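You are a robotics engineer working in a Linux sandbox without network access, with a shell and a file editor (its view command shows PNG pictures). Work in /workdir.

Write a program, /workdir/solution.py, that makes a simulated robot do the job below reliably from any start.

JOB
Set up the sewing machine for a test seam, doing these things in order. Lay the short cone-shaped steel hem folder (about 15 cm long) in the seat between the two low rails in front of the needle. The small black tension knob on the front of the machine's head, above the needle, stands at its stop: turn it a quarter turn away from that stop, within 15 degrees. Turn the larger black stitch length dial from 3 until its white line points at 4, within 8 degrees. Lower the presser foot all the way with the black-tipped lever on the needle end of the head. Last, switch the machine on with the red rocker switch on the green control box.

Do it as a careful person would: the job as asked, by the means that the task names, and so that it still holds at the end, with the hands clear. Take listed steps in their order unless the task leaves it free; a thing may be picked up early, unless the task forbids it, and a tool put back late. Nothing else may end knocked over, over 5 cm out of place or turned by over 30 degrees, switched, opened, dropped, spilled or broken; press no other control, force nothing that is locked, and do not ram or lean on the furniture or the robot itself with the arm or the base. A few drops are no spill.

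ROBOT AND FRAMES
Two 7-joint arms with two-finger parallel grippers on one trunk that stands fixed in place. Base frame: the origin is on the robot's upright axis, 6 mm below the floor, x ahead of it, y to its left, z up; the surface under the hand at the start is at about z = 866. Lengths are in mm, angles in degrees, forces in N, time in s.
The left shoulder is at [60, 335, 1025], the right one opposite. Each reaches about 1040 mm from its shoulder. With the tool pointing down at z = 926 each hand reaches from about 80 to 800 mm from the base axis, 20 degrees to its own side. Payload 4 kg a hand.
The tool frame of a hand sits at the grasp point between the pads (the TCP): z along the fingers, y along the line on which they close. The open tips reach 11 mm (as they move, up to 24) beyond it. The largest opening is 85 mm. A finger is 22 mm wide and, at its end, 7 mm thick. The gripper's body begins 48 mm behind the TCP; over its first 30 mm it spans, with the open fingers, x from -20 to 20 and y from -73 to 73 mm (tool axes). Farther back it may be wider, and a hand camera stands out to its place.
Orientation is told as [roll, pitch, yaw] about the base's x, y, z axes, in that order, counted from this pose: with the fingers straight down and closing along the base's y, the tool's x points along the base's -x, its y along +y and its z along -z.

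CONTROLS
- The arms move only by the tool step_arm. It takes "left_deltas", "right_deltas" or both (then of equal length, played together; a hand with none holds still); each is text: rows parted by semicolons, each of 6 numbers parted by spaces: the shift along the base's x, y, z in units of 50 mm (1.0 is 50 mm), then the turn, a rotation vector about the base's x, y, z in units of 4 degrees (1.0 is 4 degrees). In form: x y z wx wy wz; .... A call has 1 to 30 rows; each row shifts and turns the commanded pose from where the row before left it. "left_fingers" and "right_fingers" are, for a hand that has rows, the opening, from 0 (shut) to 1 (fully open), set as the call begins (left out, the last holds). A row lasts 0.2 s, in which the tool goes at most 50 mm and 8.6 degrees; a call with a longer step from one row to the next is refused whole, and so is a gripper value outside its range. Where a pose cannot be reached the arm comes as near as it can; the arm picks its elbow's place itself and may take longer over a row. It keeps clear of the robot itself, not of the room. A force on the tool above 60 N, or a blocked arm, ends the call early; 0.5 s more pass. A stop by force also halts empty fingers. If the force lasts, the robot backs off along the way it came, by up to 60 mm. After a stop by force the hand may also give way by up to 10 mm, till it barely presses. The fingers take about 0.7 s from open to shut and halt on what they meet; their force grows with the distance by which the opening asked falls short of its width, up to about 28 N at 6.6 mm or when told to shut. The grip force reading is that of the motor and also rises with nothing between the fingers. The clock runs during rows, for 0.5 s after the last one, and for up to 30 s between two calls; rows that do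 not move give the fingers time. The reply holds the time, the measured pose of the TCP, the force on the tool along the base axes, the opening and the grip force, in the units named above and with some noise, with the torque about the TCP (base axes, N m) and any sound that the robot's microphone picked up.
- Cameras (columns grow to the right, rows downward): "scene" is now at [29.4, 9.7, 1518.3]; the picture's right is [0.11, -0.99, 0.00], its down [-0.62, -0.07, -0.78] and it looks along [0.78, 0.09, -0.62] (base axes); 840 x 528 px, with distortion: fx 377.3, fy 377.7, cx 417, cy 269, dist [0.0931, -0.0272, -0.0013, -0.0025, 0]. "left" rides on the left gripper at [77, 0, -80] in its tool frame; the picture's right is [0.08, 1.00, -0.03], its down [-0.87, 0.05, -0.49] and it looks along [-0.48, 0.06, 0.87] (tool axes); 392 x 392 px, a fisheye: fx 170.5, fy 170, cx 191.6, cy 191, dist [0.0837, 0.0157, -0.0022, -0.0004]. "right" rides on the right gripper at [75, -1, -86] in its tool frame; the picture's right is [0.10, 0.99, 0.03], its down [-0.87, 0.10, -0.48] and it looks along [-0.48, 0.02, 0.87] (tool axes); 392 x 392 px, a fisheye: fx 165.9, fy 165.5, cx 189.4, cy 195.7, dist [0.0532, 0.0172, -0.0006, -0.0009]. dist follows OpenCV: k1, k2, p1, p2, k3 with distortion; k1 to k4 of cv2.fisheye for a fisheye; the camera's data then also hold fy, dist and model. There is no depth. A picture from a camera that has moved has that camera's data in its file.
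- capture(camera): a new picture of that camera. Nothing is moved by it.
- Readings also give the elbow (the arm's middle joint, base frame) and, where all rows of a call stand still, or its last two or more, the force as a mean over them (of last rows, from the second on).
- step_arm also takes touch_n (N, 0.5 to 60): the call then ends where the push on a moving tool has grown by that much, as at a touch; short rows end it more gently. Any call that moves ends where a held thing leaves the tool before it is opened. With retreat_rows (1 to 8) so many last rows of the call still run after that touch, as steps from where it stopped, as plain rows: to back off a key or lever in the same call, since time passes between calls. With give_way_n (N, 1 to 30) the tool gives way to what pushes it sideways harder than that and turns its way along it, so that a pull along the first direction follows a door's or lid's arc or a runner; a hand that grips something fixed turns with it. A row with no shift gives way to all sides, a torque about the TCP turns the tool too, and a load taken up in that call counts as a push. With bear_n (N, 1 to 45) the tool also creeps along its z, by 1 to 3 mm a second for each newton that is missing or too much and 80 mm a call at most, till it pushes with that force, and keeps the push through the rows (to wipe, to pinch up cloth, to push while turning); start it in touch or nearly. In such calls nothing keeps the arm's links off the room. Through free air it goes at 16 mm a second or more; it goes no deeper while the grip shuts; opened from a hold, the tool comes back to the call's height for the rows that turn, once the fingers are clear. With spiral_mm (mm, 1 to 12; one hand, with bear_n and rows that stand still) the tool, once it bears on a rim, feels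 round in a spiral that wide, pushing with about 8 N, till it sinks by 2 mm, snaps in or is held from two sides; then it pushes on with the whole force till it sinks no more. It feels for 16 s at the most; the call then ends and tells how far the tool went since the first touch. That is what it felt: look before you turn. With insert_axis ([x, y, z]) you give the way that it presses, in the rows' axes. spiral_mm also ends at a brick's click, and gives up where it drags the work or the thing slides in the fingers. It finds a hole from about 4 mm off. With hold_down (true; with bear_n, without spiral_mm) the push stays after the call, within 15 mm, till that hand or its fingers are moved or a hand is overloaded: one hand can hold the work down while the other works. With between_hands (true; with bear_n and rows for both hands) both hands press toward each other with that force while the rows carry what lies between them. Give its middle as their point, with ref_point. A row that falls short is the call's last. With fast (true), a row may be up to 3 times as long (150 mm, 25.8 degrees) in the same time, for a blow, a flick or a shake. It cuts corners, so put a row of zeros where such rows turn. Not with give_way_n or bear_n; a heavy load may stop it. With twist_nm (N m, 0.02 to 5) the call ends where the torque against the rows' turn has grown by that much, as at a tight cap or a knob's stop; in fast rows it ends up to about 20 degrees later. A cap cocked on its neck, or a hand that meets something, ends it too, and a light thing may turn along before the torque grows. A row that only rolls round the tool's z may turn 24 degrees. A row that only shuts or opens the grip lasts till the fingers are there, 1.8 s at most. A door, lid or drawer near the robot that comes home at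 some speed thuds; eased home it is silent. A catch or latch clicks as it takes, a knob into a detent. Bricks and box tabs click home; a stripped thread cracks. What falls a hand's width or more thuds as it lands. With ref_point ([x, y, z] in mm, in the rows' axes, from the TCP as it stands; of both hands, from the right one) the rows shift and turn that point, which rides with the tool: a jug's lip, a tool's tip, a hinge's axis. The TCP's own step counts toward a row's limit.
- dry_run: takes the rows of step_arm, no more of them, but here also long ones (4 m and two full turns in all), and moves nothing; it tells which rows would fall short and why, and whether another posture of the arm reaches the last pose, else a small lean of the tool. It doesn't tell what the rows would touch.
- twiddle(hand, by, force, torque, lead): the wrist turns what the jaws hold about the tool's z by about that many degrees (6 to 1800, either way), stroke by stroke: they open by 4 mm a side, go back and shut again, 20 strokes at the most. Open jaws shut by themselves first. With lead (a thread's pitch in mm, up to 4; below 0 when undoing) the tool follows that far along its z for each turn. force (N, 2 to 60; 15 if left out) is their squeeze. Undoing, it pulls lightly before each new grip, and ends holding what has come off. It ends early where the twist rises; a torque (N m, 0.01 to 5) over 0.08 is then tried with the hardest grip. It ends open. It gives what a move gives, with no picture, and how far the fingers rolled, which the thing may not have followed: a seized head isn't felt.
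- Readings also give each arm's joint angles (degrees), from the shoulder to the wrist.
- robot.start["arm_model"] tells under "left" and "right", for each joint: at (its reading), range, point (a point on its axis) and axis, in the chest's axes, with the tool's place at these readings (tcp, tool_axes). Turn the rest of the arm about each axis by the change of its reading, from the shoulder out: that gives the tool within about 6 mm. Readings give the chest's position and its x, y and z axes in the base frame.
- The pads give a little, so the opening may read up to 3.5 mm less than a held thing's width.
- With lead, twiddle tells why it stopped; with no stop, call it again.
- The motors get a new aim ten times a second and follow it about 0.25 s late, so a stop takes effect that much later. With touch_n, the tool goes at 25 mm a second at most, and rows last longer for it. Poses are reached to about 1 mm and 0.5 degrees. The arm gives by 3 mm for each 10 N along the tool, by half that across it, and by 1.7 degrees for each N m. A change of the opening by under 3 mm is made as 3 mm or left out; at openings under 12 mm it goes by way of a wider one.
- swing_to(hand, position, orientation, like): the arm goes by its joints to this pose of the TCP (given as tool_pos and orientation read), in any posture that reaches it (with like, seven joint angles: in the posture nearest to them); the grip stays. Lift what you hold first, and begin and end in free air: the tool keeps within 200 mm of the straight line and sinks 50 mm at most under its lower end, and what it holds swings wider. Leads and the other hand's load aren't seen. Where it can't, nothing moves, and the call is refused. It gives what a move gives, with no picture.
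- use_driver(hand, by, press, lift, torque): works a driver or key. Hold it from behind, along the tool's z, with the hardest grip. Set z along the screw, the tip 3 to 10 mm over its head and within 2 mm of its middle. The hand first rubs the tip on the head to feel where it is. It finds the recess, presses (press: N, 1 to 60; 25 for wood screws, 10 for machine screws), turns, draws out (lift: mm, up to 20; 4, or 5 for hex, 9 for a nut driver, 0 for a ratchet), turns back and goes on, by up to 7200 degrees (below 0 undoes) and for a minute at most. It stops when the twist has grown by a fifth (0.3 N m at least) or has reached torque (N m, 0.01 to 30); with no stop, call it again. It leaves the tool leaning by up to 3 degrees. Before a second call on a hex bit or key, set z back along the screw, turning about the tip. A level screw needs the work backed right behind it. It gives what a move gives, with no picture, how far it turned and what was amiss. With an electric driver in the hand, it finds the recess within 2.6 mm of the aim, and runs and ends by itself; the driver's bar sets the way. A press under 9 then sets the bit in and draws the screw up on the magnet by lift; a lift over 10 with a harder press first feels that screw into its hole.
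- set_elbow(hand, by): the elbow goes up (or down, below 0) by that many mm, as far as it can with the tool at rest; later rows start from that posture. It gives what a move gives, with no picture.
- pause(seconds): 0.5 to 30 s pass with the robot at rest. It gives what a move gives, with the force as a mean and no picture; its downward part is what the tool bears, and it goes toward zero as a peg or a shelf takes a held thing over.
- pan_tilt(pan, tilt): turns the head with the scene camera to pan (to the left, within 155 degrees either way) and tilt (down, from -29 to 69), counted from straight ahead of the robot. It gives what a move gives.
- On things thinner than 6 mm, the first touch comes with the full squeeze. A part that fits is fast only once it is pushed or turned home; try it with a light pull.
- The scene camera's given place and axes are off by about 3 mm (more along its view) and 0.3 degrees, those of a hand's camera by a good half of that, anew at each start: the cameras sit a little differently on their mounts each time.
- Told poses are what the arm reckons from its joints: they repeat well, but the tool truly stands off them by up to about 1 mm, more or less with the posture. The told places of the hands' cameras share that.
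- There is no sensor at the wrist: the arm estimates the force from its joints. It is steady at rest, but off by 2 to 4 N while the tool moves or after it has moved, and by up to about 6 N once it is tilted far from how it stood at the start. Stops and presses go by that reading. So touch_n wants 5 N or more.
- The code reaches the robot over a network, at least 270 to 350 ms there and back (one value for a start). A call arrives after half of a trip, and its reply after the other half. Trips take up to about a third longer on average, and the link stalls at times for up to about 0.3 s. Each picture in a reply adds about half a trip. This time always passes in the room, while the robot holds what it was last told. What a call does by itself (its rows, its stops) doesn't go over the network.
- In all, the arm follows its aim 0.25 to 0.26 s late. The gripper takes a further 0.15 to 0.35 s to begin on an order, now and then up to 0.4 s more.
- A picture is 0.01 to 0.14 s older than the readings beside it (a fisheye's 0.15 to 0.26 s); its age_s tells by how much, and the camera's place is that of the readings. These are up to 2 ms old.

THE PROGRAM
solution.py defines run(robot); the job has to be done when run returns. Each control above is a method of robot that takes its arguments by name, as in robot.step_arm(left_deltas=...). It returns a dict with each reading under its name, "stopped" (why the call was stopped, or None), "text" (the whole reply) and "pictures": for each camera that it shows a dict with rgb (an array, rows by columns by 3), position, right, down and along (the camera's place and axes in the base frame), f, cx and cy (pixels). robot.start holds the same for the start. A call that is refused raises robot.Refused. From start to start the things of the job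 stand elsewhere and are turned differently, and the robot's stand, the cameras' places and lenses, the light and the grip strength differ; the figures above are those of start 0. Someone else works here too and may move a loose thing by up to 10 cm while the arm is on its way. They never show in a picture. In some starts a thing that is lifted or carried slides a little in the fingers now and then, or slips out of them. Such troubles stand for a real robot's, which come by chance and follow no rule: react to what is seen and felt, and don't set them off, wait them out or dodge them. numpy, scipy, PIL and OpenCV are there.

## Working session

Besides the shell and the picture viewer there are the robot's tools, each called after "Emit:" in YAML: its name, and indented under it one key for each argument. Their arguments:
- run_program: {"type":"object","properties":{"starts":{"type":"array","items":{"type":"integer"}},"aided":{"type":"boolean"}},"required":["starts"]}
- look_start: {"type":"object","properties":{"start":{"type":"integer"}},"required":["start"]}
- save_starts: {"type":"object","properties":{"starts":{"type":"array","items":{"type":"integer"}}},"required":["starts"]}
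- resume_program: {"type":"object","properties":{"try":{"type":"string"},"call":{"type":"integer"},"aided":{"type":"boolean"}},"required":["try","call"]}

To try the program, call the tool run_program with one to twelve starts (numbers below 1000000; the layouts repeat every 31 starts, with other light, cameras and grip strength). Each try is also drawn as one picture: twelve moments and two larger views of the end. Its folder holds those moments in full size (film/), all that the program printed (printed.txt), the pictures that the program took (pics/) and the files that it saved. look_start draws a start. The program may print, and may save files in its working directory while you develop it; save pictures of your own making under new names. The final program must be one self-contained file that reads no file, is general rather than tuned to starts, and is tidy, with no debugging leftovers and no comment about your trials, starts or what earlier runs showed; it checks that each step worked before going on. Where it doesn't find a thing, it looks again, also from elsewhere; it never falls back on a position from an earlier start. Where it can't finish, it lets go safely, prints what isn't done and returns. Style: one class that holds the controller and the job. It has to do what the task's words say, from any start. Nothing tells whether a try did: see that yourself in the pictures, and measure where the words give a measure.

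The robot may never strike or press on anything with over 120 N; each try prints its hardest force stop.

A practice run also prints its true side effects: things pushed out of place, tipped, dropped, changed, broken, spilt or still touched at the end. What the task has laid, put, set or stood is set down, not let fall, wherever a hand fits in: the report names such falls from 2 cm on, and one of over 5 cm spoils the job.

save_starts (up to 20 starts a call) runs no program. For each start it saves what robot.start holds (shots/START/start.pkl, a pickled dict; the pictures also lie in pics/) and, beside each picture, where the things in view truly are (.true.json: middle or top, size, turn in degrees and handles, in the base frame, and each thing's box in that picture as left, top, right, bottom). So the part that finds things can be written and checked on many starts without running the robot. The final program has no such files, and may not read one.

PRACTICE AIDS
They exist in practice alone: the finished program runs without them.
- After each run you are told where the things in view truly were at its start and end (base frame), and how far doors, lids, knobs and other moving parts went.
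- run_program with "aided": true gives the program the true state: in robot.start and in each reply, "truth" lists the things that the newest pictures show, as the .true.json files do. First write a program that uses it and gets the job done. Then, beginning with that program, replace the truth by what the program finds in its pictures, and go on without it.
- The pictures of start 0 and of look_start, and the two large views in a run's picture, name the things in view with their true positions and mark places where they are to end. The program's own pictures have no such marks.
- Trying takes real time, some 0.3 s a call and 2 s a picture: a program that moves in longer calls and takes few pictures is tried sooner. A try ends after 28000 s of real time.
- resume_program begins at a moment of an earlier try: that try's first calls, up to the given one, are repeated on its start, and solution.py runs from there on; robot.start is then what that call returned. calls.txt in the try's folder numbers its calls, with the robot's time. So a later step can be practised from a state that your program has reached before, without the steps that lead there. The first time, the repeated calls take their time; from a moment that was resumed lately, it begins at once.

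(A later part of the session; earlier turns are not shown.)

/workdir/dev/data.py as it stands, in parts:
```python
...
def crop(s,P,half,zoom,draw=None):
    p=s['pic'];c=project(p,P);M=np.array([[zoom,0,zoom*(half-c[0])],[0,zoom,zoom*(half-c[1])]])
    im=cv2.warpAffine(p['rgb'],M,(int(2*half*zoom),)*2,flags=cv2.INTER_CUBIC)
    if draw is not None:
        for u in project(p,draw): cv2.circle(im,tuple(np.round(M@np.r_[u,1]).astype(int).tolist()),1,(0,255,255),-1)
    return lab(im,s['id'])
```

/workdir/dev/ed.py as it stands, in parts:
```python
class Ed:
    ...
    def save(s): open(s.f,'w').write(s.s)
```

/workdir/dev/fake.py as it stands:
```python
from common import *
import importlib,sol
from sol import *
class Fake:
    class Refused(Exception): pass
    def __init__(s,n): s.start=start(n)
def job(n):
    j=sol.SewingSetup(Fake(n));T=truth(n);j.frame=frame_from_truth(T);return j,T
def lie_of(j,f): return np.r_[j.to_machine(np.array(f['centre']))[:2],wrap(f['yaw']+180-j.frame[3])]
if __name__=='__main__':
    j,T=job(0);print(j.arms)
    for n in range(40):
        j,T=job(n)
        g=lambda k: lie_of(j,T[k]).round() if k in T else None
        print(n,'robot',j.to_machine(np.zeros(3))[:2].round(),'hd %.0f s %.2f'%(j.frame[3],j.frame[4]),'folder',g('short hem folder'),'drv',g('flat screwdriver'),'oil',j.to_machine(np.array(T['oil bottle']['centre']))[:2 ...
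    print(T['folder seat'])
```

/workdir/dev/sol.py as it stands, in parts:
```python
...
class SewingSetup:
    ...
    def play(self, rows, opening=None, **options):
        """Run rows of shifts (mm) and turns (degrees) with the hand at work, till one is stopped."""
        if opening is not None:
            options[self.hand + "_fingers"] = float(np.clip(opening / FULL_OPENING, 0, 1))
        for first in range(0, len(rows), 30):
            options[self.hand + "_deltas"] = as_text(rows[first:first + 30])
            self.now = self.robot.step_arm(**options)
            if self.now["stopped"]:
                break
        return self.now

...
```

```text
truly, parts that move: thread tension knob turns from 0 (shut) to 180 (open) degrees: 0 at the start, 0 to 88.6 on the way, 88.6 at the end; stitch length dial turns from 0 (shut) to 120 (open) degrees: 40 at the start, 40 to 80 on the way, 80 at the end; presser foot lever turns from 0 (shut) to 60 (open) degrees: 58.9 at the start, -0 to 58.9 on the way, -0 at the end; power switch turns from -12 (shut) to 12 (open) degrees: -12 at the start, -12 to 12 on the way, 12 at the end; bobbin winder lever turns from 36 (shut) to -14 (open) degrees: 36 at the start, 36 to 36 on the way, 36 at the end; reverse lever turns from 0 (shut) to 22 (open) degrees: -0 at the start, -0 to -0 on the way, -0 at the end; presser foot slides from 0 (shut) to 14 (open) mm: 12.1 at the start, -0 to 12.1 on the way, -0 at the end; bobbin slide plate slides from 0 (shut) to 85 (open) mm: 0 at the start, 0 to 0 on the way, 0 at the end
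The machine is set up.

start 841: the program ran to its end; ended at 271 s after 115 calls; force stops 0; side effects: none; picture: runs/026_start841/film.png
truly, at the start (base frame, mm): short hem folder middle [561.0, 151.0, 871.0], turned -63.0 degrees; folder seat top [683.0, 207.0, 864.0], turned -90.0 degrees; thread tension knob middle [721.0, 199.0, 975.0], turned to 0.0 degrees (shut 0.0, open 180.0); stitch length dial middle [709.0, -36.0, 985.0], turned to 40.0 degrees (shut 0.0, open 120.0); presser foot lever middle [755.0, 270.0, 1008.0], turned to 59.3 degrees (shut 0.0, open 60.0); power switch middle [680.0, -169.0, 908.0], turned to -12.0 degrees (shut -12.0, open 12.0); lid middle [538.0, -250.0, 987.0], turned -58.0 degrees; flat screwdriver middle [574.0, -76.0, 877.0], turned -71.0 degrees; oil bottle middle [538.0, -250.0, 927.0], turned -58.0 degrees; bobbin winder lever middle [772.0, -1.0, 1099.0], turned to 36.0 degrees (shut 36.0, open -14.0); reverse lever middle [696.0, -20.0, 928.0], turned to -0.0 degrees (shut 0.0, open 22.0); handwheel middle [774.0, -144.0, 1040.0], turned to 0.0 degrees (shut 0.0, open 360.0)
truly, at the end (base frame, mm): short hem folder middle [683.0, 206.0, 873.0], turned 180.0 degrees; folder seat top [683.0, 207.0, 864.0], turned -90.0 degrees; thread tension knob middle [721.0, 199.0, 975.0], turned to 89.5 degrees (shut 0.0, open 180.0); stitch length dial middle [709.0, -36.0, 985.0], turned to 80.8 degrees (shut 0.0, open 120.0); presser foot lever middle [751.0, 270.0, 958.0], turned to -0.0 degrees (shut 0.0, open 60.0); power switch middle [681.0, -169.0, 908.0], turned to 12.0 degrees (shut -12.0, open 12.0); lid middle [538.0, -250.0, 987.0], turned -58.0 degrees; oil bottle middle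 [538.0, -250.0, 927.0], turned -58.0 degrees; sew button middle [680.0, -225.0, 909.0], slid to -0.0 (shut 0.0, open 5.0); flat screwdriver middle [574.0, -76.0, 877.0], turned -71.0 degrees; handwheel middle [774.0, -144.0, 1040.0], turned to 0.0 degrees (shut 0.0, open 360.0); reverse lever middle [696.0, -20.0, 928.0], turned to -0.0 degrees (shut 0.0, open 22.0); bobbin winder lever middle [772.0, -1.0, 1099.0], turned to 36.0 degrees (shut 36.0, open -14.0); cut tape length middle [549.0, -401.0, 863.0], its own corners [[581.0, -275.0, 863.0], [520.0, -274.0, 863.0], [518.0, -526.0, 863.0], [579.0, -527.0, 863.0]], 100% lying open; control box cable middle [773.0, -141.0, 867.0]; empty bobbin middle [780.0, -344.0, 867.0], turned -117.0 degrees
truly, parts that move: thread tension knob turns from 0 (shut) to 180 (open) degrees: 0 at the start, 0 to 89.5 on the way, 89.5 at the end; stitch length dial turns from 0 (shut) to 120 (open) degrees: 40 at the start, 40 to 80.8 on the way, 80.8 at the end; presser foot lever turns from 0 (shut) to 60 (open) degrees: 59.3 at the start, -0 to 59.3 on the way, -0 at the end; power switch turns from -12 (shut) to 12 (open) degrees: -12 at the start, -12 to 12 on the way, 12 at the end; bobbin winder lever turns from 36 (shut) to -14 (open) degrees: 36 at the start, 36 to 36 on the way, 36 at the end; reverse lever turns from 0 (shut) to 22 (open) degrees: -0 at the start, -0 to -0 on the way, -0 at the end; handwheel turns from 0 (shut) to 360 (open) degrees: 0 at the start, 0 to 0 on the way, 0 at the end; presser foot slides from 0 (shut) to 14 (open) mm: 11.4 at the start, -0 to 11.4 on the way, -0 at the end
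The machine is set up.

start 873: the program ran to its end; ended at 289 s after 131 calls; force stops 0; side effects: none; picture: runs/026_start873/film.png
truly, at the start (base frame, mm): short hem folder middle [374.0, -4.0, 874.0], turned 152.0 degrees; folder seat top [729.0, 145.0, 866.0], turned -92.0 degrees; thread tension knob middle [766.0, 135.0, 979.0], turned to 0.0 degrees (shut 0.0, open 180.0); stitch length dial middle [747.0, -101.0, 988.0], turned to 40.0 degrees (shut 0.0, open 120.0); presser foot lever middle [802.0, 206.0, 1012.0], turned to 59.2 degrees (shut 0.0, open 60.0); power switch middle [715.0, -236.0, 910.0], turned to -12.0 degrees (shut -12.0, open 12.0); flat screwdriver middle [538.0, -157.0, 879.0], turned -65.0 degrees; reverse lever middle [735.0, -86.0, 931.0], turned to -0.0 degrees (shut 0.0, open 22.0); lid middle [636.0, -418.0, 990.0], turned 65.0 degrees; bobbin winder lever middle [812.0, -68.0, 1104.0], turned to 36.0 degrees (shut 36.0, open -14.0); sew button middle [713.0, -292.0, 911.0], slid to -0.0 (shut 0.0, open 5.0); handwheel middle [810.0, -213.0, 1044.0], turned to 0.0 degrees (shut 0.0, open 360.0); oil bottle middle [636.0, -418.0, 930.0], turned 65.0 degrees
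truly, at the end (base frame, mm): short hem folder middle [725.0, 143.0, 875.0], turned 177.0 degrees; folder seat top [729.0, 145.0, 866.0], turned -92.0 degrees; thread tension knob middle [766.0, 135.0, 979.0], turned to 89.3 degrees (shut 0.0, open 180.0); stitch length dial middle [747.0, -101.0, 988.0], turned to 79.1 degrees (shut 0.0, open 120.0); presser foot lever middle [799.0, 206.0, 962.0], turned to -0.0 degrees (shut 0.0, open 60.0); power switch middle [716.0, -236.0, 910.0], turned to 12.0 degrees (shut -12.0, open 12.0); lid middle [636.0, -418.0, 990.0], turned 65.0 degrees; flat screwdriver middle [538.0, -157.0, 879.0], turned -65.0 degrees; sew button middle [713.0, -292.0, 911.0], slid to -0.0 (shut 0.0, open 5.0); handwheel middle [810.0, -213.0, 1044.0], turned to 0.0 degrees (shut 0.0, open 360.0); oil bottle middle [636.0, -418.0, 930.0], turned 65.0 degrees; reverse lever middle [735.0, -86.0, 931.0], turned to -0.0 degrees (shut 0.0, open 22.0); bobbin winder lever middle [812.0, -68.0, 1104.0], turned to 36.0 degrees (shut 36.0, open -14.0); empty bobbin middle [728.0, -356.0, 870.0], turned -128.0 degrees; cut tape length middle [576.0, -466.0, 865.0], its own corners [[611.0, -340.0, 865.0], [549.0, -338.0, 865.0], [540.0, -592.0, 865.0], [602.0, -595.0, 865.0]], 100% lying open; control box cable middle [809.0, -210.0, 870.0]
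truly, parts that move: thread tension knob turns from 0 (shut) to 180 (open) degrees: 0 at the start, 0 to 89.3 on the way, 89.3 at the end; stitch length dial turns from 0 (shut) to 120 (open) degrees: 40 at the start, 40 to 79.1 on the way, 79.1 at the end; presser foot lever turns from 0 (shut) to 60 (open) degrees: 59.2 at the start, -0 to 59.2 on the way, -0 at the end; power switch turns from -12 (shut) to 12 (open) degrees: -12 at the start, -12 to 12 on the way, 12 at the end; reverse lever turns from 0 (shut) to 22 (open) degrees: -0 at the start, -0 to -0 on the way, -0 at the end; bobbin winder lever turns from 36 (shut) to -14 (open) degrees: 36 at the start, 36 to 36 on the way, 36 at the end; sew button slides from 0 (shut) to 5 (open) mm: -0 at the start, -0 to -0 on the way, -0 at the end; handwheel turns from 0 (shut) to 360 (open) degrees: 0 at the start, 0 to 0 on the way, 0 at the end
The machine is set up.

start 905: the program ran to its end; ended at 248 s after 113 calls; force stops 0; side effects: none; picture: runs/026_start905/film.png
truly, at the start (base frame, mm): short hem folder middle [400.0, 80.0, 861.0], turned -49.0 degrees; folder seat top [682.0, 142.0, 854.0], turned -84.0 degrees; thread tension knob middle [719.0, 138.0, 964.0], turned to 0.0 degrees (shut 0.0, open 180.0); stitch length dial middle [732.0, -94.0, 973.0], turned to 40.0 degrees (shut 0.0, open 120.0); presser foot lever middle [745.0, 211.0, 996.0], turned to 58.7 degrees (shut 0.0, open 60.0); power switch middle [717.0, -228.0, 897.0], turned to -12.0 degrees (shut -12.0, open 12.0); flat screwdriver middle [460.0, -201.0, 867.0], turned -70.0 degrees; canvas test swatch middle [599.0, 394.0, 854.0], its own corners [[499.0, 417.0, 853.0], [508.0, 351.0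, 853.0], [699.0, 375.0, 853.0], [689.0, 439.0, 853.0]], 100% lying open; reverse lever middle [718.0, -80.0, 917.0], turned to -0.0 degrees (shut 0.0, open 22.0); bobbin winder lever middle [790.0, -53.0, 1086.0], turned to 36.0 degrees (shut 36.0, open -14.0); lid middle [773.0, 373.0, 975.0], turned 162.0 degrees
truly, at the end (base frame, mm): short hem folder middle [681.0, 142.0, 863.0], turned -174.0 degrees; folder seat top [682.0, 142.0, 854.0], turned -84.0 degrees; thread tension knob middle [719.0, 138.0, 964.0], turned to 88.7 degrees (shut 0.0, open 180.0); stitch length dial middle [732.0, -94.0, 973.0], turned to 79.7 degrees (shut 0.0, open 120.0); presser foot lever middle [741.0, 211.0, 947.0], turned to -0.0 degrees (shut 0.0, open 60.0); power switch middle [718.0, -228.0, 897.0], turned to 12.0 degrees (shut -12.0, open 12.0); sew button middle [723.0, -284.0, 898.0], slid to -0.0 (shut 0.0, open 5.0); handwheel middle [807.0, -194.0, 1028.0], turned to 0.0 degrees (shut 0.0, open 360.0); flat screwdriver middle [460.0, -201.0, 867.0], turned -70.0 degrees; reverse lever middle [718.0, -80.0, 917.0], turned to -0.0 degrees (shut 0.0, open 22.0); bobbin winder lever middle [790.0, -53.0, 1086.0], turned to 36.0 degrees (shut 36.0, open -14.0); cut tape length middle [613.0, -470.0, 852.0], its own corners [[630.0, -343.0, 852.0], [570.0, -349.0, 852.0], [595.0, -597.0, 852.0], [655.0, -591.0, 852.0]], 100% lying open; control box cable middle [805.0, -191.0, 857.0]; empty bobbin middle [822.0, -395.0, 857.0], turned -63.0 degrees; thread take-up lever middle [727.0, 155.0, 1025.0], turned to 0.0 degrees (shut 0.0, open 56.0); sewing machine cord middle [944.0, -270.0, 856.0]
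truly, parts that move: thread tension knob turns from 0 (shut) to 180 (open) degrees: 0 at the start, 0 to 88.7 on the way, 88.7 at the end; stitch length dial turns from 0 (shut) to 120 (open) degrees: 40 at the start, 40 to 79.7 on the way, 79.7 at the end; presser foot lever turns from 0 (shut) to 60 (open) degrees: 58.7 at the start, -0 to 58.7 on the way, -0 at the end; power switch turns from -12 (shut) to 12 (open) degrees: -12 at the start, -12 to 12 on the way, 12 at the end; reverse lever turns from 0 (shut) to 22 (open) degrees: -0 at the start, -0 to -0 on the way, -0 at the end; bobbin winder lever turns from 36 (shut) to -14 (open) degrees: 36 at the start, 36 to 36 on the way, 36 at the end; presser foot slides from 0 (shut) to 13 (open) mm: 11.2 at the start, 0 to 11.2 on the way, -0 at the end; bobbin slide plate slides from 0 (shut) to 79 (open) mm: 0 at the start, 0 to 0 on the way, 0 at the end
The machine is set up.

start 937: the program ran to its end; ended at 210 s after 95 calls; force stops 0; side effects: none; picture: runs/026_start937/film.png
truly, at the start (base frame, mm): short hem folder middle [538.0, 193.0, 868.0], turned -160.0 degrees; folder seat top [789.0, 243.0, 860.0], turned -96.0 degrees; thread tension knob middle [826.0, 231.0, 972.0], turned to 0.0 degrees (shut 0.0, open 180.0); stitch length dial middle [790.0, -2.0, 982.0], turned to 40.0 degrees (shut 0.0, open 120.0); presser foot lever middle [867.0, 298.0, 1005.0], turned to 60.0 degrees (shut 0.0, open 60.0); power switch middle [748.0, -132.0, 904.0], turned to -12.0 degrees (shut -12.0, open 12.0); flat screwdriver middle [600.0, -49.0, 873.0], turned -131.0 degrees; sew button middle [742.0, -188.0, 905.0], slid to -0.0 (shut 0.0, open 5.0); reverse lever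 middle [779.0, 15.0, 924.0], turned to -0.0 degrees (shut 0.0, open 22.0); bobbin winder lever middle [856.0, 27.0, 1096.0], turned to 36.0 degrees (shut 36.0, open -14.0); cut tape length middle [594.0, -350.0, 859.0], its own corners [[638.0, -228.0, 859.0], [577.0, -221.0, 859.0], [550.0, -472.0, 859.0], [611.0, -479.0, 859.0]], 100% lying open
truly, at the end (base frame, mm): short hem folder middle [789.0, 242.0, 869.0], turned 173.0 degrees; folder seat top [789.0, 243.0, 860.0], turned -96.0 degrees; thread tension knob middle [826.0, 231.0, 972.0], turned to 89.4 degrees (shut 0.0, open 180.0); stitch length dial middle [790.0, -2.0, 982.0], turned to 79.7 degrees (shut 0.0, open 120.0); presser foot lever middle [863.0, 299.0, 955.0], turned to -0.0 degrees (shut 0.0, open 60.0); power switch middle [749.0, -132.0, 904.0], turned to 12.0 degrees (shut -12.0, open 12.0); flat screwdriver middle [600.0, -49.0, 873.0], turned -131.0 degrees; sew button middle [742.0, -188.0, 905.0], slid to -0.0 (shut 0.0, open 5.0); handwheel middle [844.0, -116.0, 1037.0], turned to 0.0 degrees (shut 0.0, open 360.0); reverse lever middle [779.0, 15.0, 924.0], turned to -0.0 degrees (shut 0.0, open 22.0); bobbin winder lever middle [856.0, 27.0, 1096.0], turned to 36.0 degrees (shut 36.0, open -14.0); cut tape length middle [594.0, -350.0, 859.0], its own corners [[638.0, -228.0, 859.0], [577.0, -221.0, 859.0], [550.0, -472.0, 859.0], [611.0, -479.0, 859.0]], 100% lying open; control box cable middle [843.0, -114.0, 864.0]; empty bobbin middle [733.0, -353.0, 864.0], turned -71.0 degrees; thread take-up lever middle [838.0, 246.0, 1034.0], turned to 0.0 degrees (shut 0.0, open 56.0)
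truly, parts that move: thread tension knob turns from 0 (shut) to 180 (open) degrees: 0 at the start, 0 to 89.4 on the way, 89.4 at the end; stitch length dial turns from 0 (shut) to 120 (open) degrees: 40 at the start, 40 to 79.7 on the way, 79.7 at the end; presser foot lever turns from 0 (shut) to 60 (open) degrees: 60 at the start, -0 to 60 on the way, -0 at the end; power switch turns from -12 (shut) to 12 (open) degrees: -12 at the start, -12 to 12 on the way, 12 at the end; sew button slides from 0 (shut) to 5 (open) mm: -0 at the start, -0 to -0 on the way, -0 at the end; reverse lever turns from 0 (shut) to 22 (open) degrees: -0 at the start, -0 to -0 on the way, -0 at the end; bobbin winder lever turns from 36 (shut) to -14 (open) degrees: 36 at the start, 36 to 36 on the way, 36 at the end; presser foot slides from 0 (shut) to 14 (open) mm: 11.6 at the start, -0 to 11.6 on the way, -0 at the end
The machine is set up.

start 969: the program ran to its end; ended at 253 s after 114 calls; force stops 0; side effects: none; picture: runs/026_start969/film.png
truly, at the start (base frame, mm): short hem folder middle [508.0, 41.0, 869.0], turned -35.0 degrees; folder seat top [752.0, 103.0, 861.0], turned -95.0 degrees; thread tension knob middle [788.0, 92.0, 973.0], turned to 0.0 degrees (shut 0.0, open 180.0); stitch length dial middle [759.0, -142.0, 983.0], turned to 40.0 degrees (shut 0.0, open 120.0); presser foot lever middle [828.0, 161.0, 1007.0], turned to 59.3 degrees (shut 0.0, open 60.0); power switch middle [720.0, -274.0, 906.0], turned to -12.0 degrees (shut -12.0, open 12.0); lid middle [513.0, -332.0, 985.0], turned -24.0 degrees; flat screwdriver middle [496.0, -173.0, 875.0], turned -131.0 degrees; oil bottle middle [513.0, -332.0, 925.0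], turned -24.0 degrees; canvas test swatch middle [715.0, 370.0, 861.0], its own corners [[618.0, 411.0, 860.0], [616.0, 344.0, 860.0], [811.0, 333.0, 861.0], [813.0, 399.0, 860.0]], 100% lying open
truly, at the end (base frame, mm): short hem folder middle [751.0, 102.0, 870.0], turned 175.0 degrees; folder seat top [752.0, 103.0, 861.0], turned -95.0 degrees; thread tension knob middle [788.0, 92.0, 973.0], turned to 88.8 degrees (shut 0.0, open 180.0); stitch length dial middle [759.0, -142.0, 983.0], turned to 81.0 degrees (shut 0.0, open 120.0); presser foot lever middle [824.0, 161.0, 957.0], turned to -0.0 degrees (shut 0.0, open 60.0); power switch middle [721.0, -274.0, 906.0], turned to 12.0 degrees (shut -12.0, open 12.0); lid middle [513.0, -332.0, 985.0], turned -24.0 degrees; oil bottle middle [513.0, -332.0, 925.0], turned -24.0 degrees; sew button middle [716.0, -331.0, 907.0], slid to -0.0 (shut 0.0, open 5.0); flat screwdriver middle [496.0, -173.0, 875.0], turned -131.0 degrees; handwheel middle [816.0, -256.0, 1039.0], turned to 0.0 degrees (shut 0.0, open 360.0); reverse lever middle [748.0, -126.0, 926.0], turned to -0.0 degrees (shut 0.0, open 22.0); bobbin winder lever middle [825.0, -112.0, 1098.0], turned to 36.0 degrees (shut 36.0, open -14.0); cut tape length middle [572.0, -497.0, 860.0], its own corners [[613.0, -373.0, 860.0], [551.0, -368.0, 860.0], [531.0, -621.0, 860.0], [592.0, -626.0, 860.0]], 100% lying open; control box cable middle [815.0, -253.0, 865.0]; empty bobbin middle [730.0, -464.0, 865.0], turned -53.0 degrees
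truly, parts that move: thread tension knob turns from 0 (shut) to 180 (open) degrees: 0 at the start, 0 to 88.8 on the way, 88.8 at the end; stitch length dial turns from 0 (shut) to 120 (open) degrees: 40 at the start, 40 to 81 on the way, 81 at the end; presser foot lever turns from 0 (shut) to 60 (open) degrees: 59.3 at the start, -0 to 59.3 on the way, -0 at the end; power switch turns from -12 (shut) to 12 (open) degrees: -12 at the start, -12 to 12 on the way, 12 at the end; bobbin winder lever turns from 36 (shut) to -14 (open) degrees: 36 at the start, 36 to 36 on the way, 36 at the end; reverse lever turns from 0 (shut) to 22 (open) degrees: -0 at the start, -0 to -0 on the way, -0 at the end; presser foot slides from 0 (shut) to 14 (open) mm: 11.5 at the start, -0 to 11.5 on the way, -0 at the end; bobbin slide plate slides from 0 (shut) to 80 (open) mm: 0 at the start, 0 to 0 on the way, 0 at the end
The machine is set up.

start 1001: the program ran to its end; ended at 122 s after 55 calls; force stops 0; side effects: none; picture: runs/026_start1001/film.png
truly, at the start (base frame, mm): short hem folder middle [692.0, 101.0, 876.0], turned 48.0 degrees; folder seat top [765.0, 258.0, 869.0], turned -85.0 degrees; thread tension knob middle [803.0, 254.0, 981.0], turned to 0.0 degrees (shut 0.0, open 180.0); stitch length dial middle [814.0, 17.0, 991.0], turned to 40.0 degrees (shut 0.0, open 120.0); presser foot lever middle [830.0, 328.0, 1014.0], turned to 59.2 degrees (shut 0.0, open 60.0); power switch middle [799.0, -120.0, 913.0], turned to -12.0 degrees (shut -12.0, open 12.0); flat screwdriver middle [682.0, -84.0, 882.0], turned -59.0 degrees
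truly, at the end (base frame, mm): short hem folder middle [742.0, -38.0, 876.0], turned 72.0 degrees; folder seat top [765.0, 258.0, 869.0], turned -85.0 degrees; thread tension knob middle [803.0, 254.0, 981.0], turned to 0.0 degrees (shut 0.0, open 180.0); stitch length dial middle [814.0, 17.0, 991.0], turned to 40.0 degrees (shut 0.0, open 120.0); presser foot lever middle [830.0, 328.0, 1014.0], turned to 59.2 degrees (shut 0.0, open 60.0); power switch middle [799.0, -120.0, 913.0], turned to -12.0 degrees (shut -12.0, open 12.0)
truly, parts that move: thread tension knob turns from 0 (shut) to 180 (open) degrees: 0 at the start, 0 to 0 on the way, 0 at the end; stitch length dial turns from 0 (shut) to 120 (open) degrees: 40 at the start, 40 to 40 on the way, 40 at the end; presser foot lever turns from 0 (shut) to 60 (open) degrees: 59.2 at the start, 59.2 to 59.2 on the way, 59.2 at the end; power switch turns from -12 (shut) to 12 (open) degrees: -12 at the start, -12 to -12 on the way, -12 at the end; bobbin winder lever turns from 36 (shut) to -14 (open) degrees: 36 at the start, 36 to 36 on the way, 36 at the end; reverse lever turns from 0 (shut) to 22 (open) degrees: -0 at the start, -0 to -0 on the way, -0 at the end; presser foot slides from 0 (shut) to 14 (open) mm: 11.5 at the start, 11.5 to 11.5 on the way, 11.5 at the end; bobbin slide plate slides from 0 (shut) to 80 (open) mm: 0 at the start, 0 to 0 on the way, 0 at the end
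Trouble while trying to lay the hem folder in its seat: neither arm reaches there
Trouble while trying to lay the hem folder in its seat: neither arm reaches there
Trouble while trying to lay the hem folder in its seat: neither arm reaches there
Not done: lay the hem folder in its seat; turn the tension knob; set the stitch length dial to 4; lower the presser foot; check that the folder still lies in its seat; switch the machine on

start 1033: the program ran to its end; ended at 284 s after 130 calls; force stops 0; side effects: none; picture: runs/026_start1033/film.png
truly, at the start (base frame, mm): short hem folder middle [539.0, 143.0, 854.0], turned -61.0 degrees; folder seat top [704.0, 173.0, 847.0], turned -93.0 degrees; thread tension knob middle [740.0, 163.0, 958.0], turned to 0.0 degrees (shut 0.0, open 180.0); stitch length dial middle [718.0, -69.0, 968.0], turned to 40.0 degrees (shut 0.0, open 120.0); presser foot lever middle [777.0, 233.0, 991.0], turned to 59.3 degrees (shut 0.0, open 60.0); power switch middle [684.0, -201.0, 891.0], turned to -12.0 degrees (shut -12.0, open 12.0); lid middle [484.0, 336.0, 969.0], turned 149.0 degrees; flat screwdriver middle [516.0, -128.0, 860.0], turned -41.0 degrees; oil bottle middle [484.0, 336.0, 910.0], turned 149.0 degrees; reverse lever middle [707.0, -54.0, 911.0], turned to -0.0 degrees (shut 0.0, open 22.0); sew button middle [682.0, -257.0, 892.0], slid to -0.0 (shut 0.0, open 5.0); handwheel middle [779.0, -180.0, 1023.0], turned to 0.0 degrees (shut 0.0, open 360.0); bobbin winder lever middle [782.0, -37.0, 1081.0], turned to 36.0 degrees (shut 36.0, open -14.0); cut tape length middle [544.0, -426.0, 846.0], its own corners [[581.0, -302.0, 846.0], [520.0, -299.0, 846.0], [507.0, -550.0, 846.0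], [568.0, -553.0, 846.0]], 100% lying open; empty bobbin middle [676.0, -355.0, 851.0], turned -84.0 degrees; control box cable middle [777.0, -178.0, 851.0]
truly, at the end (base frame, mm): short hem folder middle [705.0, 174.0, 856.0], turned 177.0 degrees; folder seat top [704.0, 173.0, 847.0], turned -93.0 degrees; thread tension knob middle [740.0, 163.0, 958.0], turned to 89.8 degrees (shut 0.0, open 180.0); stitch length dial middle [718.0, -69.0, 968.0], turned to 81.4 degrees (shut 0.0, open 120.0); presser foot lever middle [773.0, 233.0, 941.0], turned to -0.0 degrees (shut 0.0, open 60.0); power switch middle [685.0, -201.0, 891.0], turned to 12.0 degrees (shut -12.0, open 12.0); flat screwdriver middle [516.0, -128.0, 860.0], turned -41.0 degrees; sew button middle [682.0, -257.0, 892.0], slid to -0.0 (shut 0.0, open 5.0); handwheel middle [779.0, -180.0, 1023.0], turned to 0.0 degrees (shut 0.0, open 360.0); reverse lever middle [707.0, -54.0, 911.0], turned to -0.0 degrees (shut 0.0, open 22.0); bobbin winder lever middle [782.0, -37.0, 1081.0], turned to 36.0 degrees (shut 36.0, open -14.0); empty bobbin middle [676.0, -355.0, 851.0], turned -84.0 degrees; cut tape length middle [544.0, -426.0, 846.0], its own corners [[581.0, -302.0, 846.0], [520.0, -299.0, 846.0], [507.0, -550.0, 846.0], [568.0, -553.0, 846.0]], 100% lying open; control box cable middle [777.0, -178.0, 851.0]; lid middle [484.0, 336.0, 969.0], turned 149.0 degrees; oil bottle middle [484.0, 336.0, 910.0], turned 149.0 degrees
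truly, parts that move: thread tension knob turns from 0 (shut) to 180 (open) degrees: 0 at the start, 0 to 89.8 on the way, 89.8 at the end; stitch length dial turns from 0 (shut) to 120 (open) degrees: 40 at the start, 40 to 81.4 on the way, 81.4 at the end; presser foot lever turns from 0 (shut) to 60 (open) degrees: 59.3 at the start, -0 to 59.3 on the way, -0 at the end; power switch turns from -12 (shut) to 12 (open) degrees: -12 at the start, -12 to 12 on the way, 12 at the end; reverse lever turns from 0 (shut) to 22 (open) degrees: -0 at the start, -0 to -0 on the way, -0 at the end; sew button slides from 0 (shut) to 5 (open) mm: -0 at the start, -0 to -0 on the way, -0 at the end; handwheel turns from 0 (shut) to 360 (open) degrees: 0 at the start, 0 to 0 on the way, 0 at the end; bobbin winder lever turns from 36 (shut) to -14 (open) degrees: 36 at the start, 36 to 36 on the way, 36 at the end
The machine is set up.

start 1065: the program ran to its end; ended at 262 s after 116 calls; force stops 0; side effects: none; picture: runs/026_start1065/film.png
truly, at the start (base frame, mm): short hem folder middle [652.0, 101.0, 840.0], turned -117.0 degrees; folder seat top [749.0, 183.0, 832.0], turned -84.0 degrees; thread tension knob middle [786.0, 180.0, 942.0], turned to 0.0 degrees (shut 0.0, open 180.0); stitch length dial middle [802.0, -51.0, 952.0], turned to 40.0 degrees (shut 0.0, open 120.0); presser foot lever middle [811.0, 253.0, 975.0], turned to 59.4 degrees (shut 0.0, open 60.0); power switch middle [790.0, -184.0, 876.0], turned to -12.0 degrees (shut -12.0, open 12.0); lid middle [695.0, 329.0, 954.0], turned 75.0 degrees; oil bottle middle [695.0, 329.0, 894.0], turned 75.0 degrees; flat screwdriver middle [535.0, -73.0, 846.0], turned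 -70.0 degrees; canvas test swatch middle [663.0, 433.0, 832.0], its own corners [[563.0, 454.0, 831.0], [573.0, 389.0, 831.0], [762.0, 416.0, 832.0], [752.0, 480.0, 831.0]], 100% lying open
truly, at the end (base frame, mm): short hem folder middle [748.0, 184.0, 841.0], turned -173.0 degrees; folder seat top [749.0, 183.0, 832.0], turned -84.0 degrees; thread tension knob middle [786.0, 180.0, 942.0], turned to 89.8 degrees (shut 0.0, open 180.0); stitch length dial middle [802.0, -51.0, 952.0], turned to 81.3 degrees (shut 0.0, open 120.0); presser foot lever middle [807.0, 253.0, 926.0], turned to -0.0 degrees (shut 0.0, open 60.0); power switch middle [791.0, -184.0, 876.0], turned to 12.0 degrees (shut -12.0, open 12.0); sew button middle [797.0, -239.0, 877.0], slid to -0.0 (shut 0.0, open 5.0); flat screwdriver middle [535.0, -73.0, 846.0], turned -70.0 degrees; handwheel middle [879.0, -149.0, 1006.0], turned to 0.0 degrees (shut 0.0, open 360.0); reverse lever middle [788.0, -37.0, 895.0], turned to -0.0 degrees (shut 0.0, open 22.0); bobbin winder lever middle [859.0, -9.0, 1064.0], turned to 36.0 degrees (shut 36.0, open -14.0); empty bobbin middle [804.0, -337.0, 836.0], turned -80.0 degrees; cut tape length middle [689.0, -426.0, 831.0], its own corners [[705.0, -300.0, 831.0], [645.0, -306.0, 831.0], [673.0, -553.0, 831.0], [733.0, -546.0, 831.0]], 100% lying open; control box cable middle [877.0, -146.0, 836.0]; thread take-up lever middle [794.0, 197.0, 1003.0], turned to 0.0 degrees (shut 0.0, open 56.0)
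truly, parts that move: thread tension knob turns from 0 (shut) to 180 (open) degrees: 0 at the start, 0 to 89.8 on the way, 89.8 at the end; stitch length dial turns from 0 (shut) to 120 (open) degrees: 40 at the start, 40 to 81.3 on the way, 81.3 at the end; presser foot lever turns from 0 (shut) to 60 (open) degrees: 59.4 at the start, -0 to 59.4 on the way, -0 at the end; power switch turns from -12 (shut) to 12 (open) degrees: -12 at the start, -12 to 12 on the way, 12 at the end; bobbin winder lever turns from 36 (shut) to -14 (open) degrees: 36 at the start, 36 to 36 on the way, 36 at the end; reverse lever turns from 0 (shut) to 22 (open) degrees: -0 at the start, -0 to -0 on the way, -0 at the end; presser foot slides from 0 (shut) to 13 (open) mm: 11.3 at the start, 0 to 11.3 on the way, -0 at the end; bobbin slide plate slides from 0 (shut) to 78 (open) mm: 0 at the start, 0 to 0 on the way, 0 at the end
The machine is set up.
```

View /workdir/runs/026_start1001/film.png

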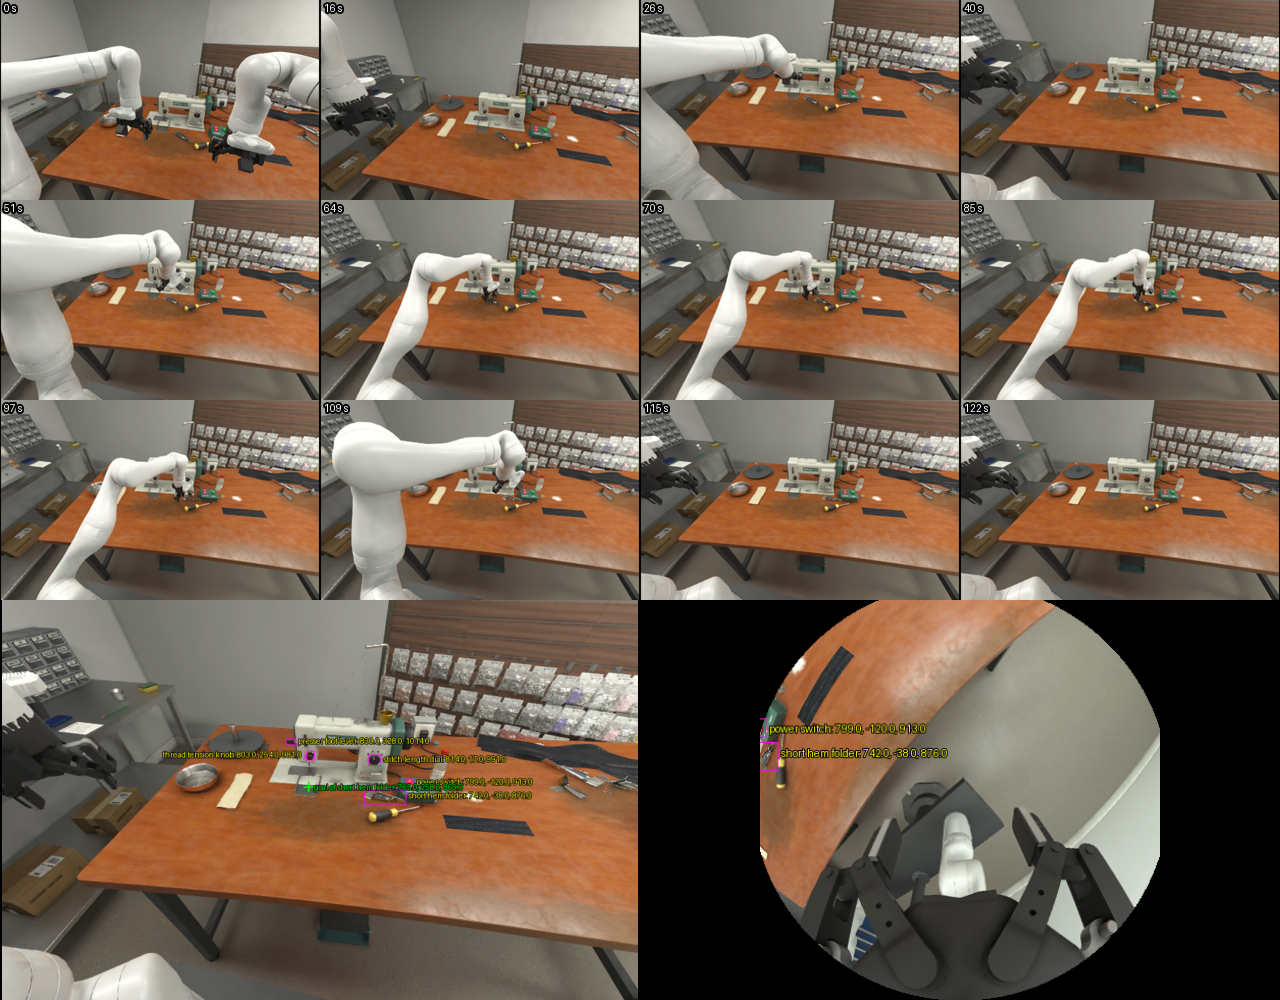

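```bash
cd /workdir && cat runs/026_start1001/calls.txt | tr '\n' ';' | sed 's/step_arm/S/g; s/capture/C/g'; echo; ls runs/026_start1001/pics | tr '\n' ' '; cat dev/plantest.py
```

```text
1 8.0 s swing_to;2 16.1 s swing_to;3 17.6 s pan_tilt;4 18.0 s C;5 25.8 s swing_to;6 26.2 s dry_run;7 27.5 s S;8 27.9 s C;9 30.1 s S;10 30.5 s C;11 33.1 s S;12 33.4 s C;13 35.5 s S;14 40.3 s swing_to;15 41.8 s pan_tilt;16 42.1 s C;17 51.4 s swing_to;18 51.8 s dry_run;19 53.8 s S;20 54.2 s C;21 56.4 s S;22 56.8 s C;23 59.4 s S;24 61.3 s S;25 64.1 s S;26 65.1 s S;27 67.4 s S;28 70.4 s S;29 71.9 s S;30 73.7 s S;31 74.2 s C;32 77.3 s S;33 79.3 s swing_to;34 79.7 s dry_run;35 81.8 s S;36 82.2 s C;37 84.9 s S;38 87.0 s S;39 89.7 s S;40 90.8 s S;41 93.3 s S;42 96.5 s S;43 98.0 s S;44 99.3 s S;45 99.7 s C;46 103.0 s S;47 104.7 s S;48 106.5 s S;49 107.8 s S;50 108.9 s S;51 113.3 s swing_to;52 114.8 s pan_tilt;53 115.2 s C;54 120.9 s pan_tilt;55 121.2 s C;
000_left.json 000_left.png 000_right.json 000_right.png 000_scene.json 000_scene.png 006_scene.json 006_scene.png 011_left.json 011_left.png 013_left.json 013_left.png 016_left.json 016_left.png 021_scene.json 021_scene.png 026_left.json 026_left.png 028_left.json 028_left.png 040_left.json 040_left.png 046_left.json 046_left.png 058_left.json 058_left.png 069_scene.json 069_scene.png 071_scene.json 071_scene.png from fake import *
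import sys,time
rng=np.random.default_rng(int(sys.argv[1]))
mode=sys.argv[2]
class Stop(Exception): pass
def best(j,options):
    plans=[(d+c,c,ch,h,q) for d,ch,r in options for c,h,q in j.postures([j.aloft(r[0])]+r)]
    if not plans: return None
    p=min(plans,key=lambda p:p[0]);j.hand=p[3];return p
def step(j,f):
    def eng(o): raise Stop(o)
    j.engage=eng
    try: f()
    except Stop as e: p=best(j,e.args[0])
    return 'NONE' if p is None else '%s%.1f/%s'%(p[3][0],p[1],p[2] if np.isscalar(p[2]) else Rot.from_matrix(p[2][0]@pointing(0).T).as_euler('XYZ',degrees=True)[:2].round().astype(int))
for n in range(31):
    j,T=job(n);lie=lie_of(j,T['short hem folder'])
    if mode=='rand':
        lie=lie+[rng.uniform(-70,70),rng.uniform(-70,70),0];lie[0]=min(lie[0],-110);lie[2]=rng.uniform(-180,180)
        j.frame[:2]+=rng.uniform(-50,50,2);j.frame[3]+=rng.uniform(-5,5)
    out=[];t=time.time();l0=lie.round()
    surveys = [[(to_base(j.frame, place), pointing(pitch, j.frame[3], roll)) for place, pitch, roll in (([-230, -20, 230], 48, 0), ([-180, -aside, 190], 40, 20),([-140, 10, 160], 42, -20))] for aside in (150, 80, 10)]
    p=best(j,[(r,r,v) for r,v in enumerate(surveys)]);out.append('NONE' if p is None else '%s%.1f/%d'%(p[3][0],p[1],p[2]))
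    for k in range(5):
        p=best(j,j.shift_options(lie))
        if p is None: out.append('FAIL');break
        hold,goal=p[2]
        out.append('[%s%.1f z%.1f,%.1f f%d >%d%s]'%(p[3][0],p[1],*np.abs(hold[:2,2]),np.sign(hold[0,0]),goal[2],' FLIP' if abs(p[4][4])>100 else ''))
        lie=goal.copy();lie[2]=wrap(lie[2])
        if goal is sol.SEAT: break
    rest=[step(j,f) for f in (j.turn_knob,j.set_dial,j.lower_foot,j.switch_on)]
    txt=' '.join(out+rest)
    if mode!='rand' or 'FAIL' in txt or 'NONE' in txt or len(out)>3: print(n,j.to_machine(np.zeros(3))[:2].round() if mode=='rand' else '',l0 if mode=='rand' else '',txt,'%.0fs'%(time.time()-t))
```

```bash
cd /workdir && python3 - <<'EOF'
from PIL import Image, ImageDraw
n=['026_left','028_left','040_left','046_left','058_left']
W=Image.new('RGB',(3*520,2*520))
for i,k in enumerate(n):
    im=Image.open(f'runs/026_start1001/pics/{k}.png').convert('RGB').resize((520,520),Image.LANCZOS);ImageDraw.Draw(im).text((5,5),k,fill='yellow');W.paste(im,((i%3)*520,(i//3)*520))
im=Image.open('runs/026_start1001/pics/069_scene.png').convert('RGB').crop((400,140,600,340)).resize((520,520),Image.LANCZOS);W.paste(im,(1040,520))
W.save('dev/m1001.png')
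EOF
cat dev/sol.py dev/hook.py > solution.py
```

```text
(no output)
```

View /workdir/dev/m1001.png

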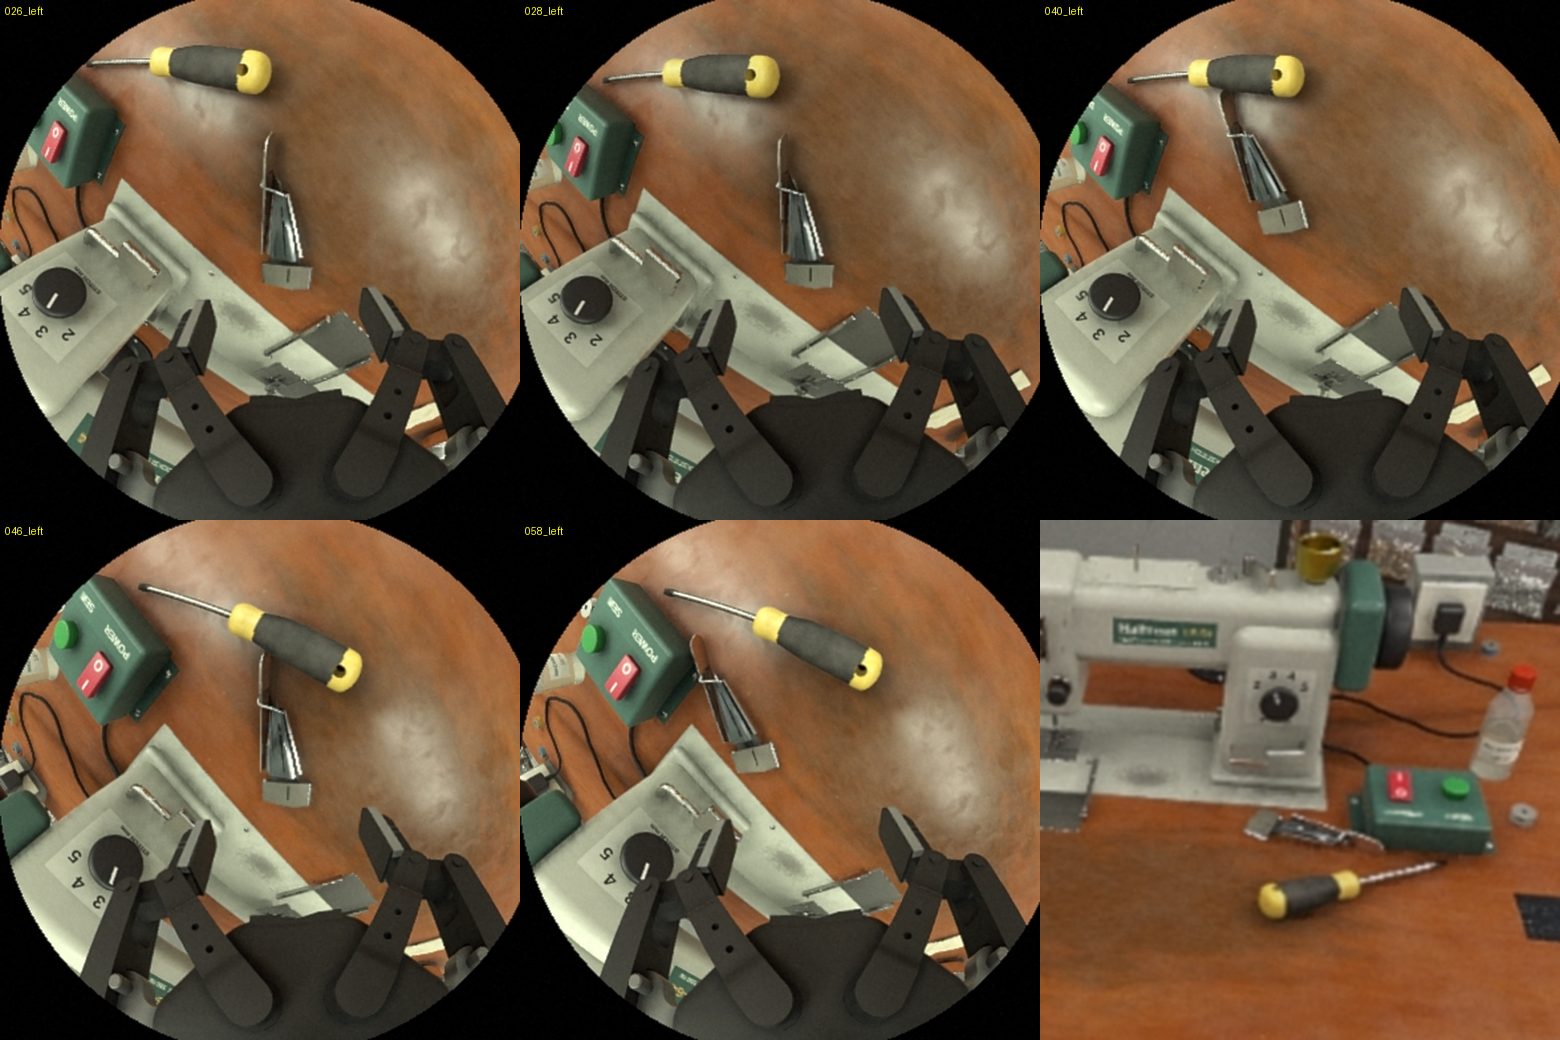

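Emit:
run_program:
  starts: [1001]
  aided: true

```text
start 1001: the program ran to its end; ended at 408 s after 182 calls; force stops 0; side effects: none; picture: runs/027_start1001/film.png
truly, at the start (base frame, mm): short hem folder middle [692.0, 101.0, 876.0], turned 48.0 degrees; folder seat top [765.0, 258.0, 869.0], turned -85.0 degrees; thread tension knob middle [803.0, 254.0, 981.0], turned to 0.0 degrees (shut 0.0, open 180.0); stitch length dial middle [814.0, 17.0, 991.0], turned to 40.0 degrees (shut 0.0, open 120.0); presser foot lever middle [830.0, 328.0, 1014.0], turned to 59.2 degrees (shut 0.0, open 60.0); power switch middle [799.0, -120.0, 913.0], turned to -12.0 degrees (shut -12.0, open 12.0); flat screwdriver middle [682.0, -84.0, 882.0], turned -59.0 degrees
truly, at the end (base frame, mm): short hem folder middle [765.0, 259.0, 878.0], turned -175.0 degrees; folder seat top [765.0, 258.0, 869.0], turned -85.0 degrees; thread tension knob middle [803.0, 254.0, 981.0], turned to 89.5 degrees (shut 0.0, open 180.0); stitch length dial middle [814.0, 17.0, 991.0], turned to 80.1 degrees (shut 0.0, open 120.0); presser foot lever middle [826.0, 328.0, 964.0], turned to -0.0 degrees (shut 0.0, open 60.0); power switch middle [800.0, -120.0, 913.0], turned to 12.0 degrees (shut -12.0, open 12.0); flat screwdriver middle [682.0, -83.0, 882.0], turned -50.0 degrees; sew button middle [805.0, -177.0, 914.0], slid to -0.0 (shut 0.0, open 5.0); handwheel middle [891.0, -85.0, 1047.0], turned to 0.0 degrees (shut 0.0, open 360.0); reverse lever middle [800.0, 31.0, 933.0], turned to -0.0 degrees (shut 0.0, open 22.0); bobbin winder lever middle [874.0, 58.0, 1106.0], turned to 36.0 degrees (shut 36.0, open -14.0); lid middle [911.0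, -232.0, 993.0], turned -88.0 degrees; empty bobbin middle [828.0, -258.0, 872.0], turned -119.0 degrees; cut tape length middle [691.0, -366.0, 868.0], its own corners [[710.0, -236.0, 868.0], [648.0, -242.0, 868.0], [672.0, -495.0, 868.0], [733.0, -490.0, 868.0]], 100% lying open; oil bottle middle [911.0, -232.0, 932.0], turned -88.0 degrees; control box cable middle [889.0, -83.0, 872.0]
truly, parts that move: thread tension knob turns from 0 (shut) to 180 (open) degrees: 0 at the start, 0 to 89.5 on the way, 89.5 at the end; stitch length dial turns from 0 (shut) to 120 (open) degrees: 40 at the start, 40 to 80.1 on the way, 80.1 at the end; presser foot lever turns from 0 (shut) to 60 (open) degrees: 59.2 at the start, -0 to 59.2 on the way, -0 at the end; power switch turns from -12 (shut) to 12 (open) degrees: -12 at the start, -12 to 12 on the way, 12 at the end; bobbin winder lever turns from 36 (shut) to -14 (open) degrees: 36 at the start, 36 to 36 on the way, 36 at the end; reverse lever turns from 0 (shut) to 22 (open) degrees: -0 at the start, -0 to -0 on the way, -0 at the end; presser foot slides from 0 (shut) to 14 (open) mm: 11.5 at the start, -0 to 11.5 on the way, -0 at the end; bobbin slide plate slides from 0 (shut) to 80 (open) mm: 0 at the start, 0 to 0 on the way, 0 at the end
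```

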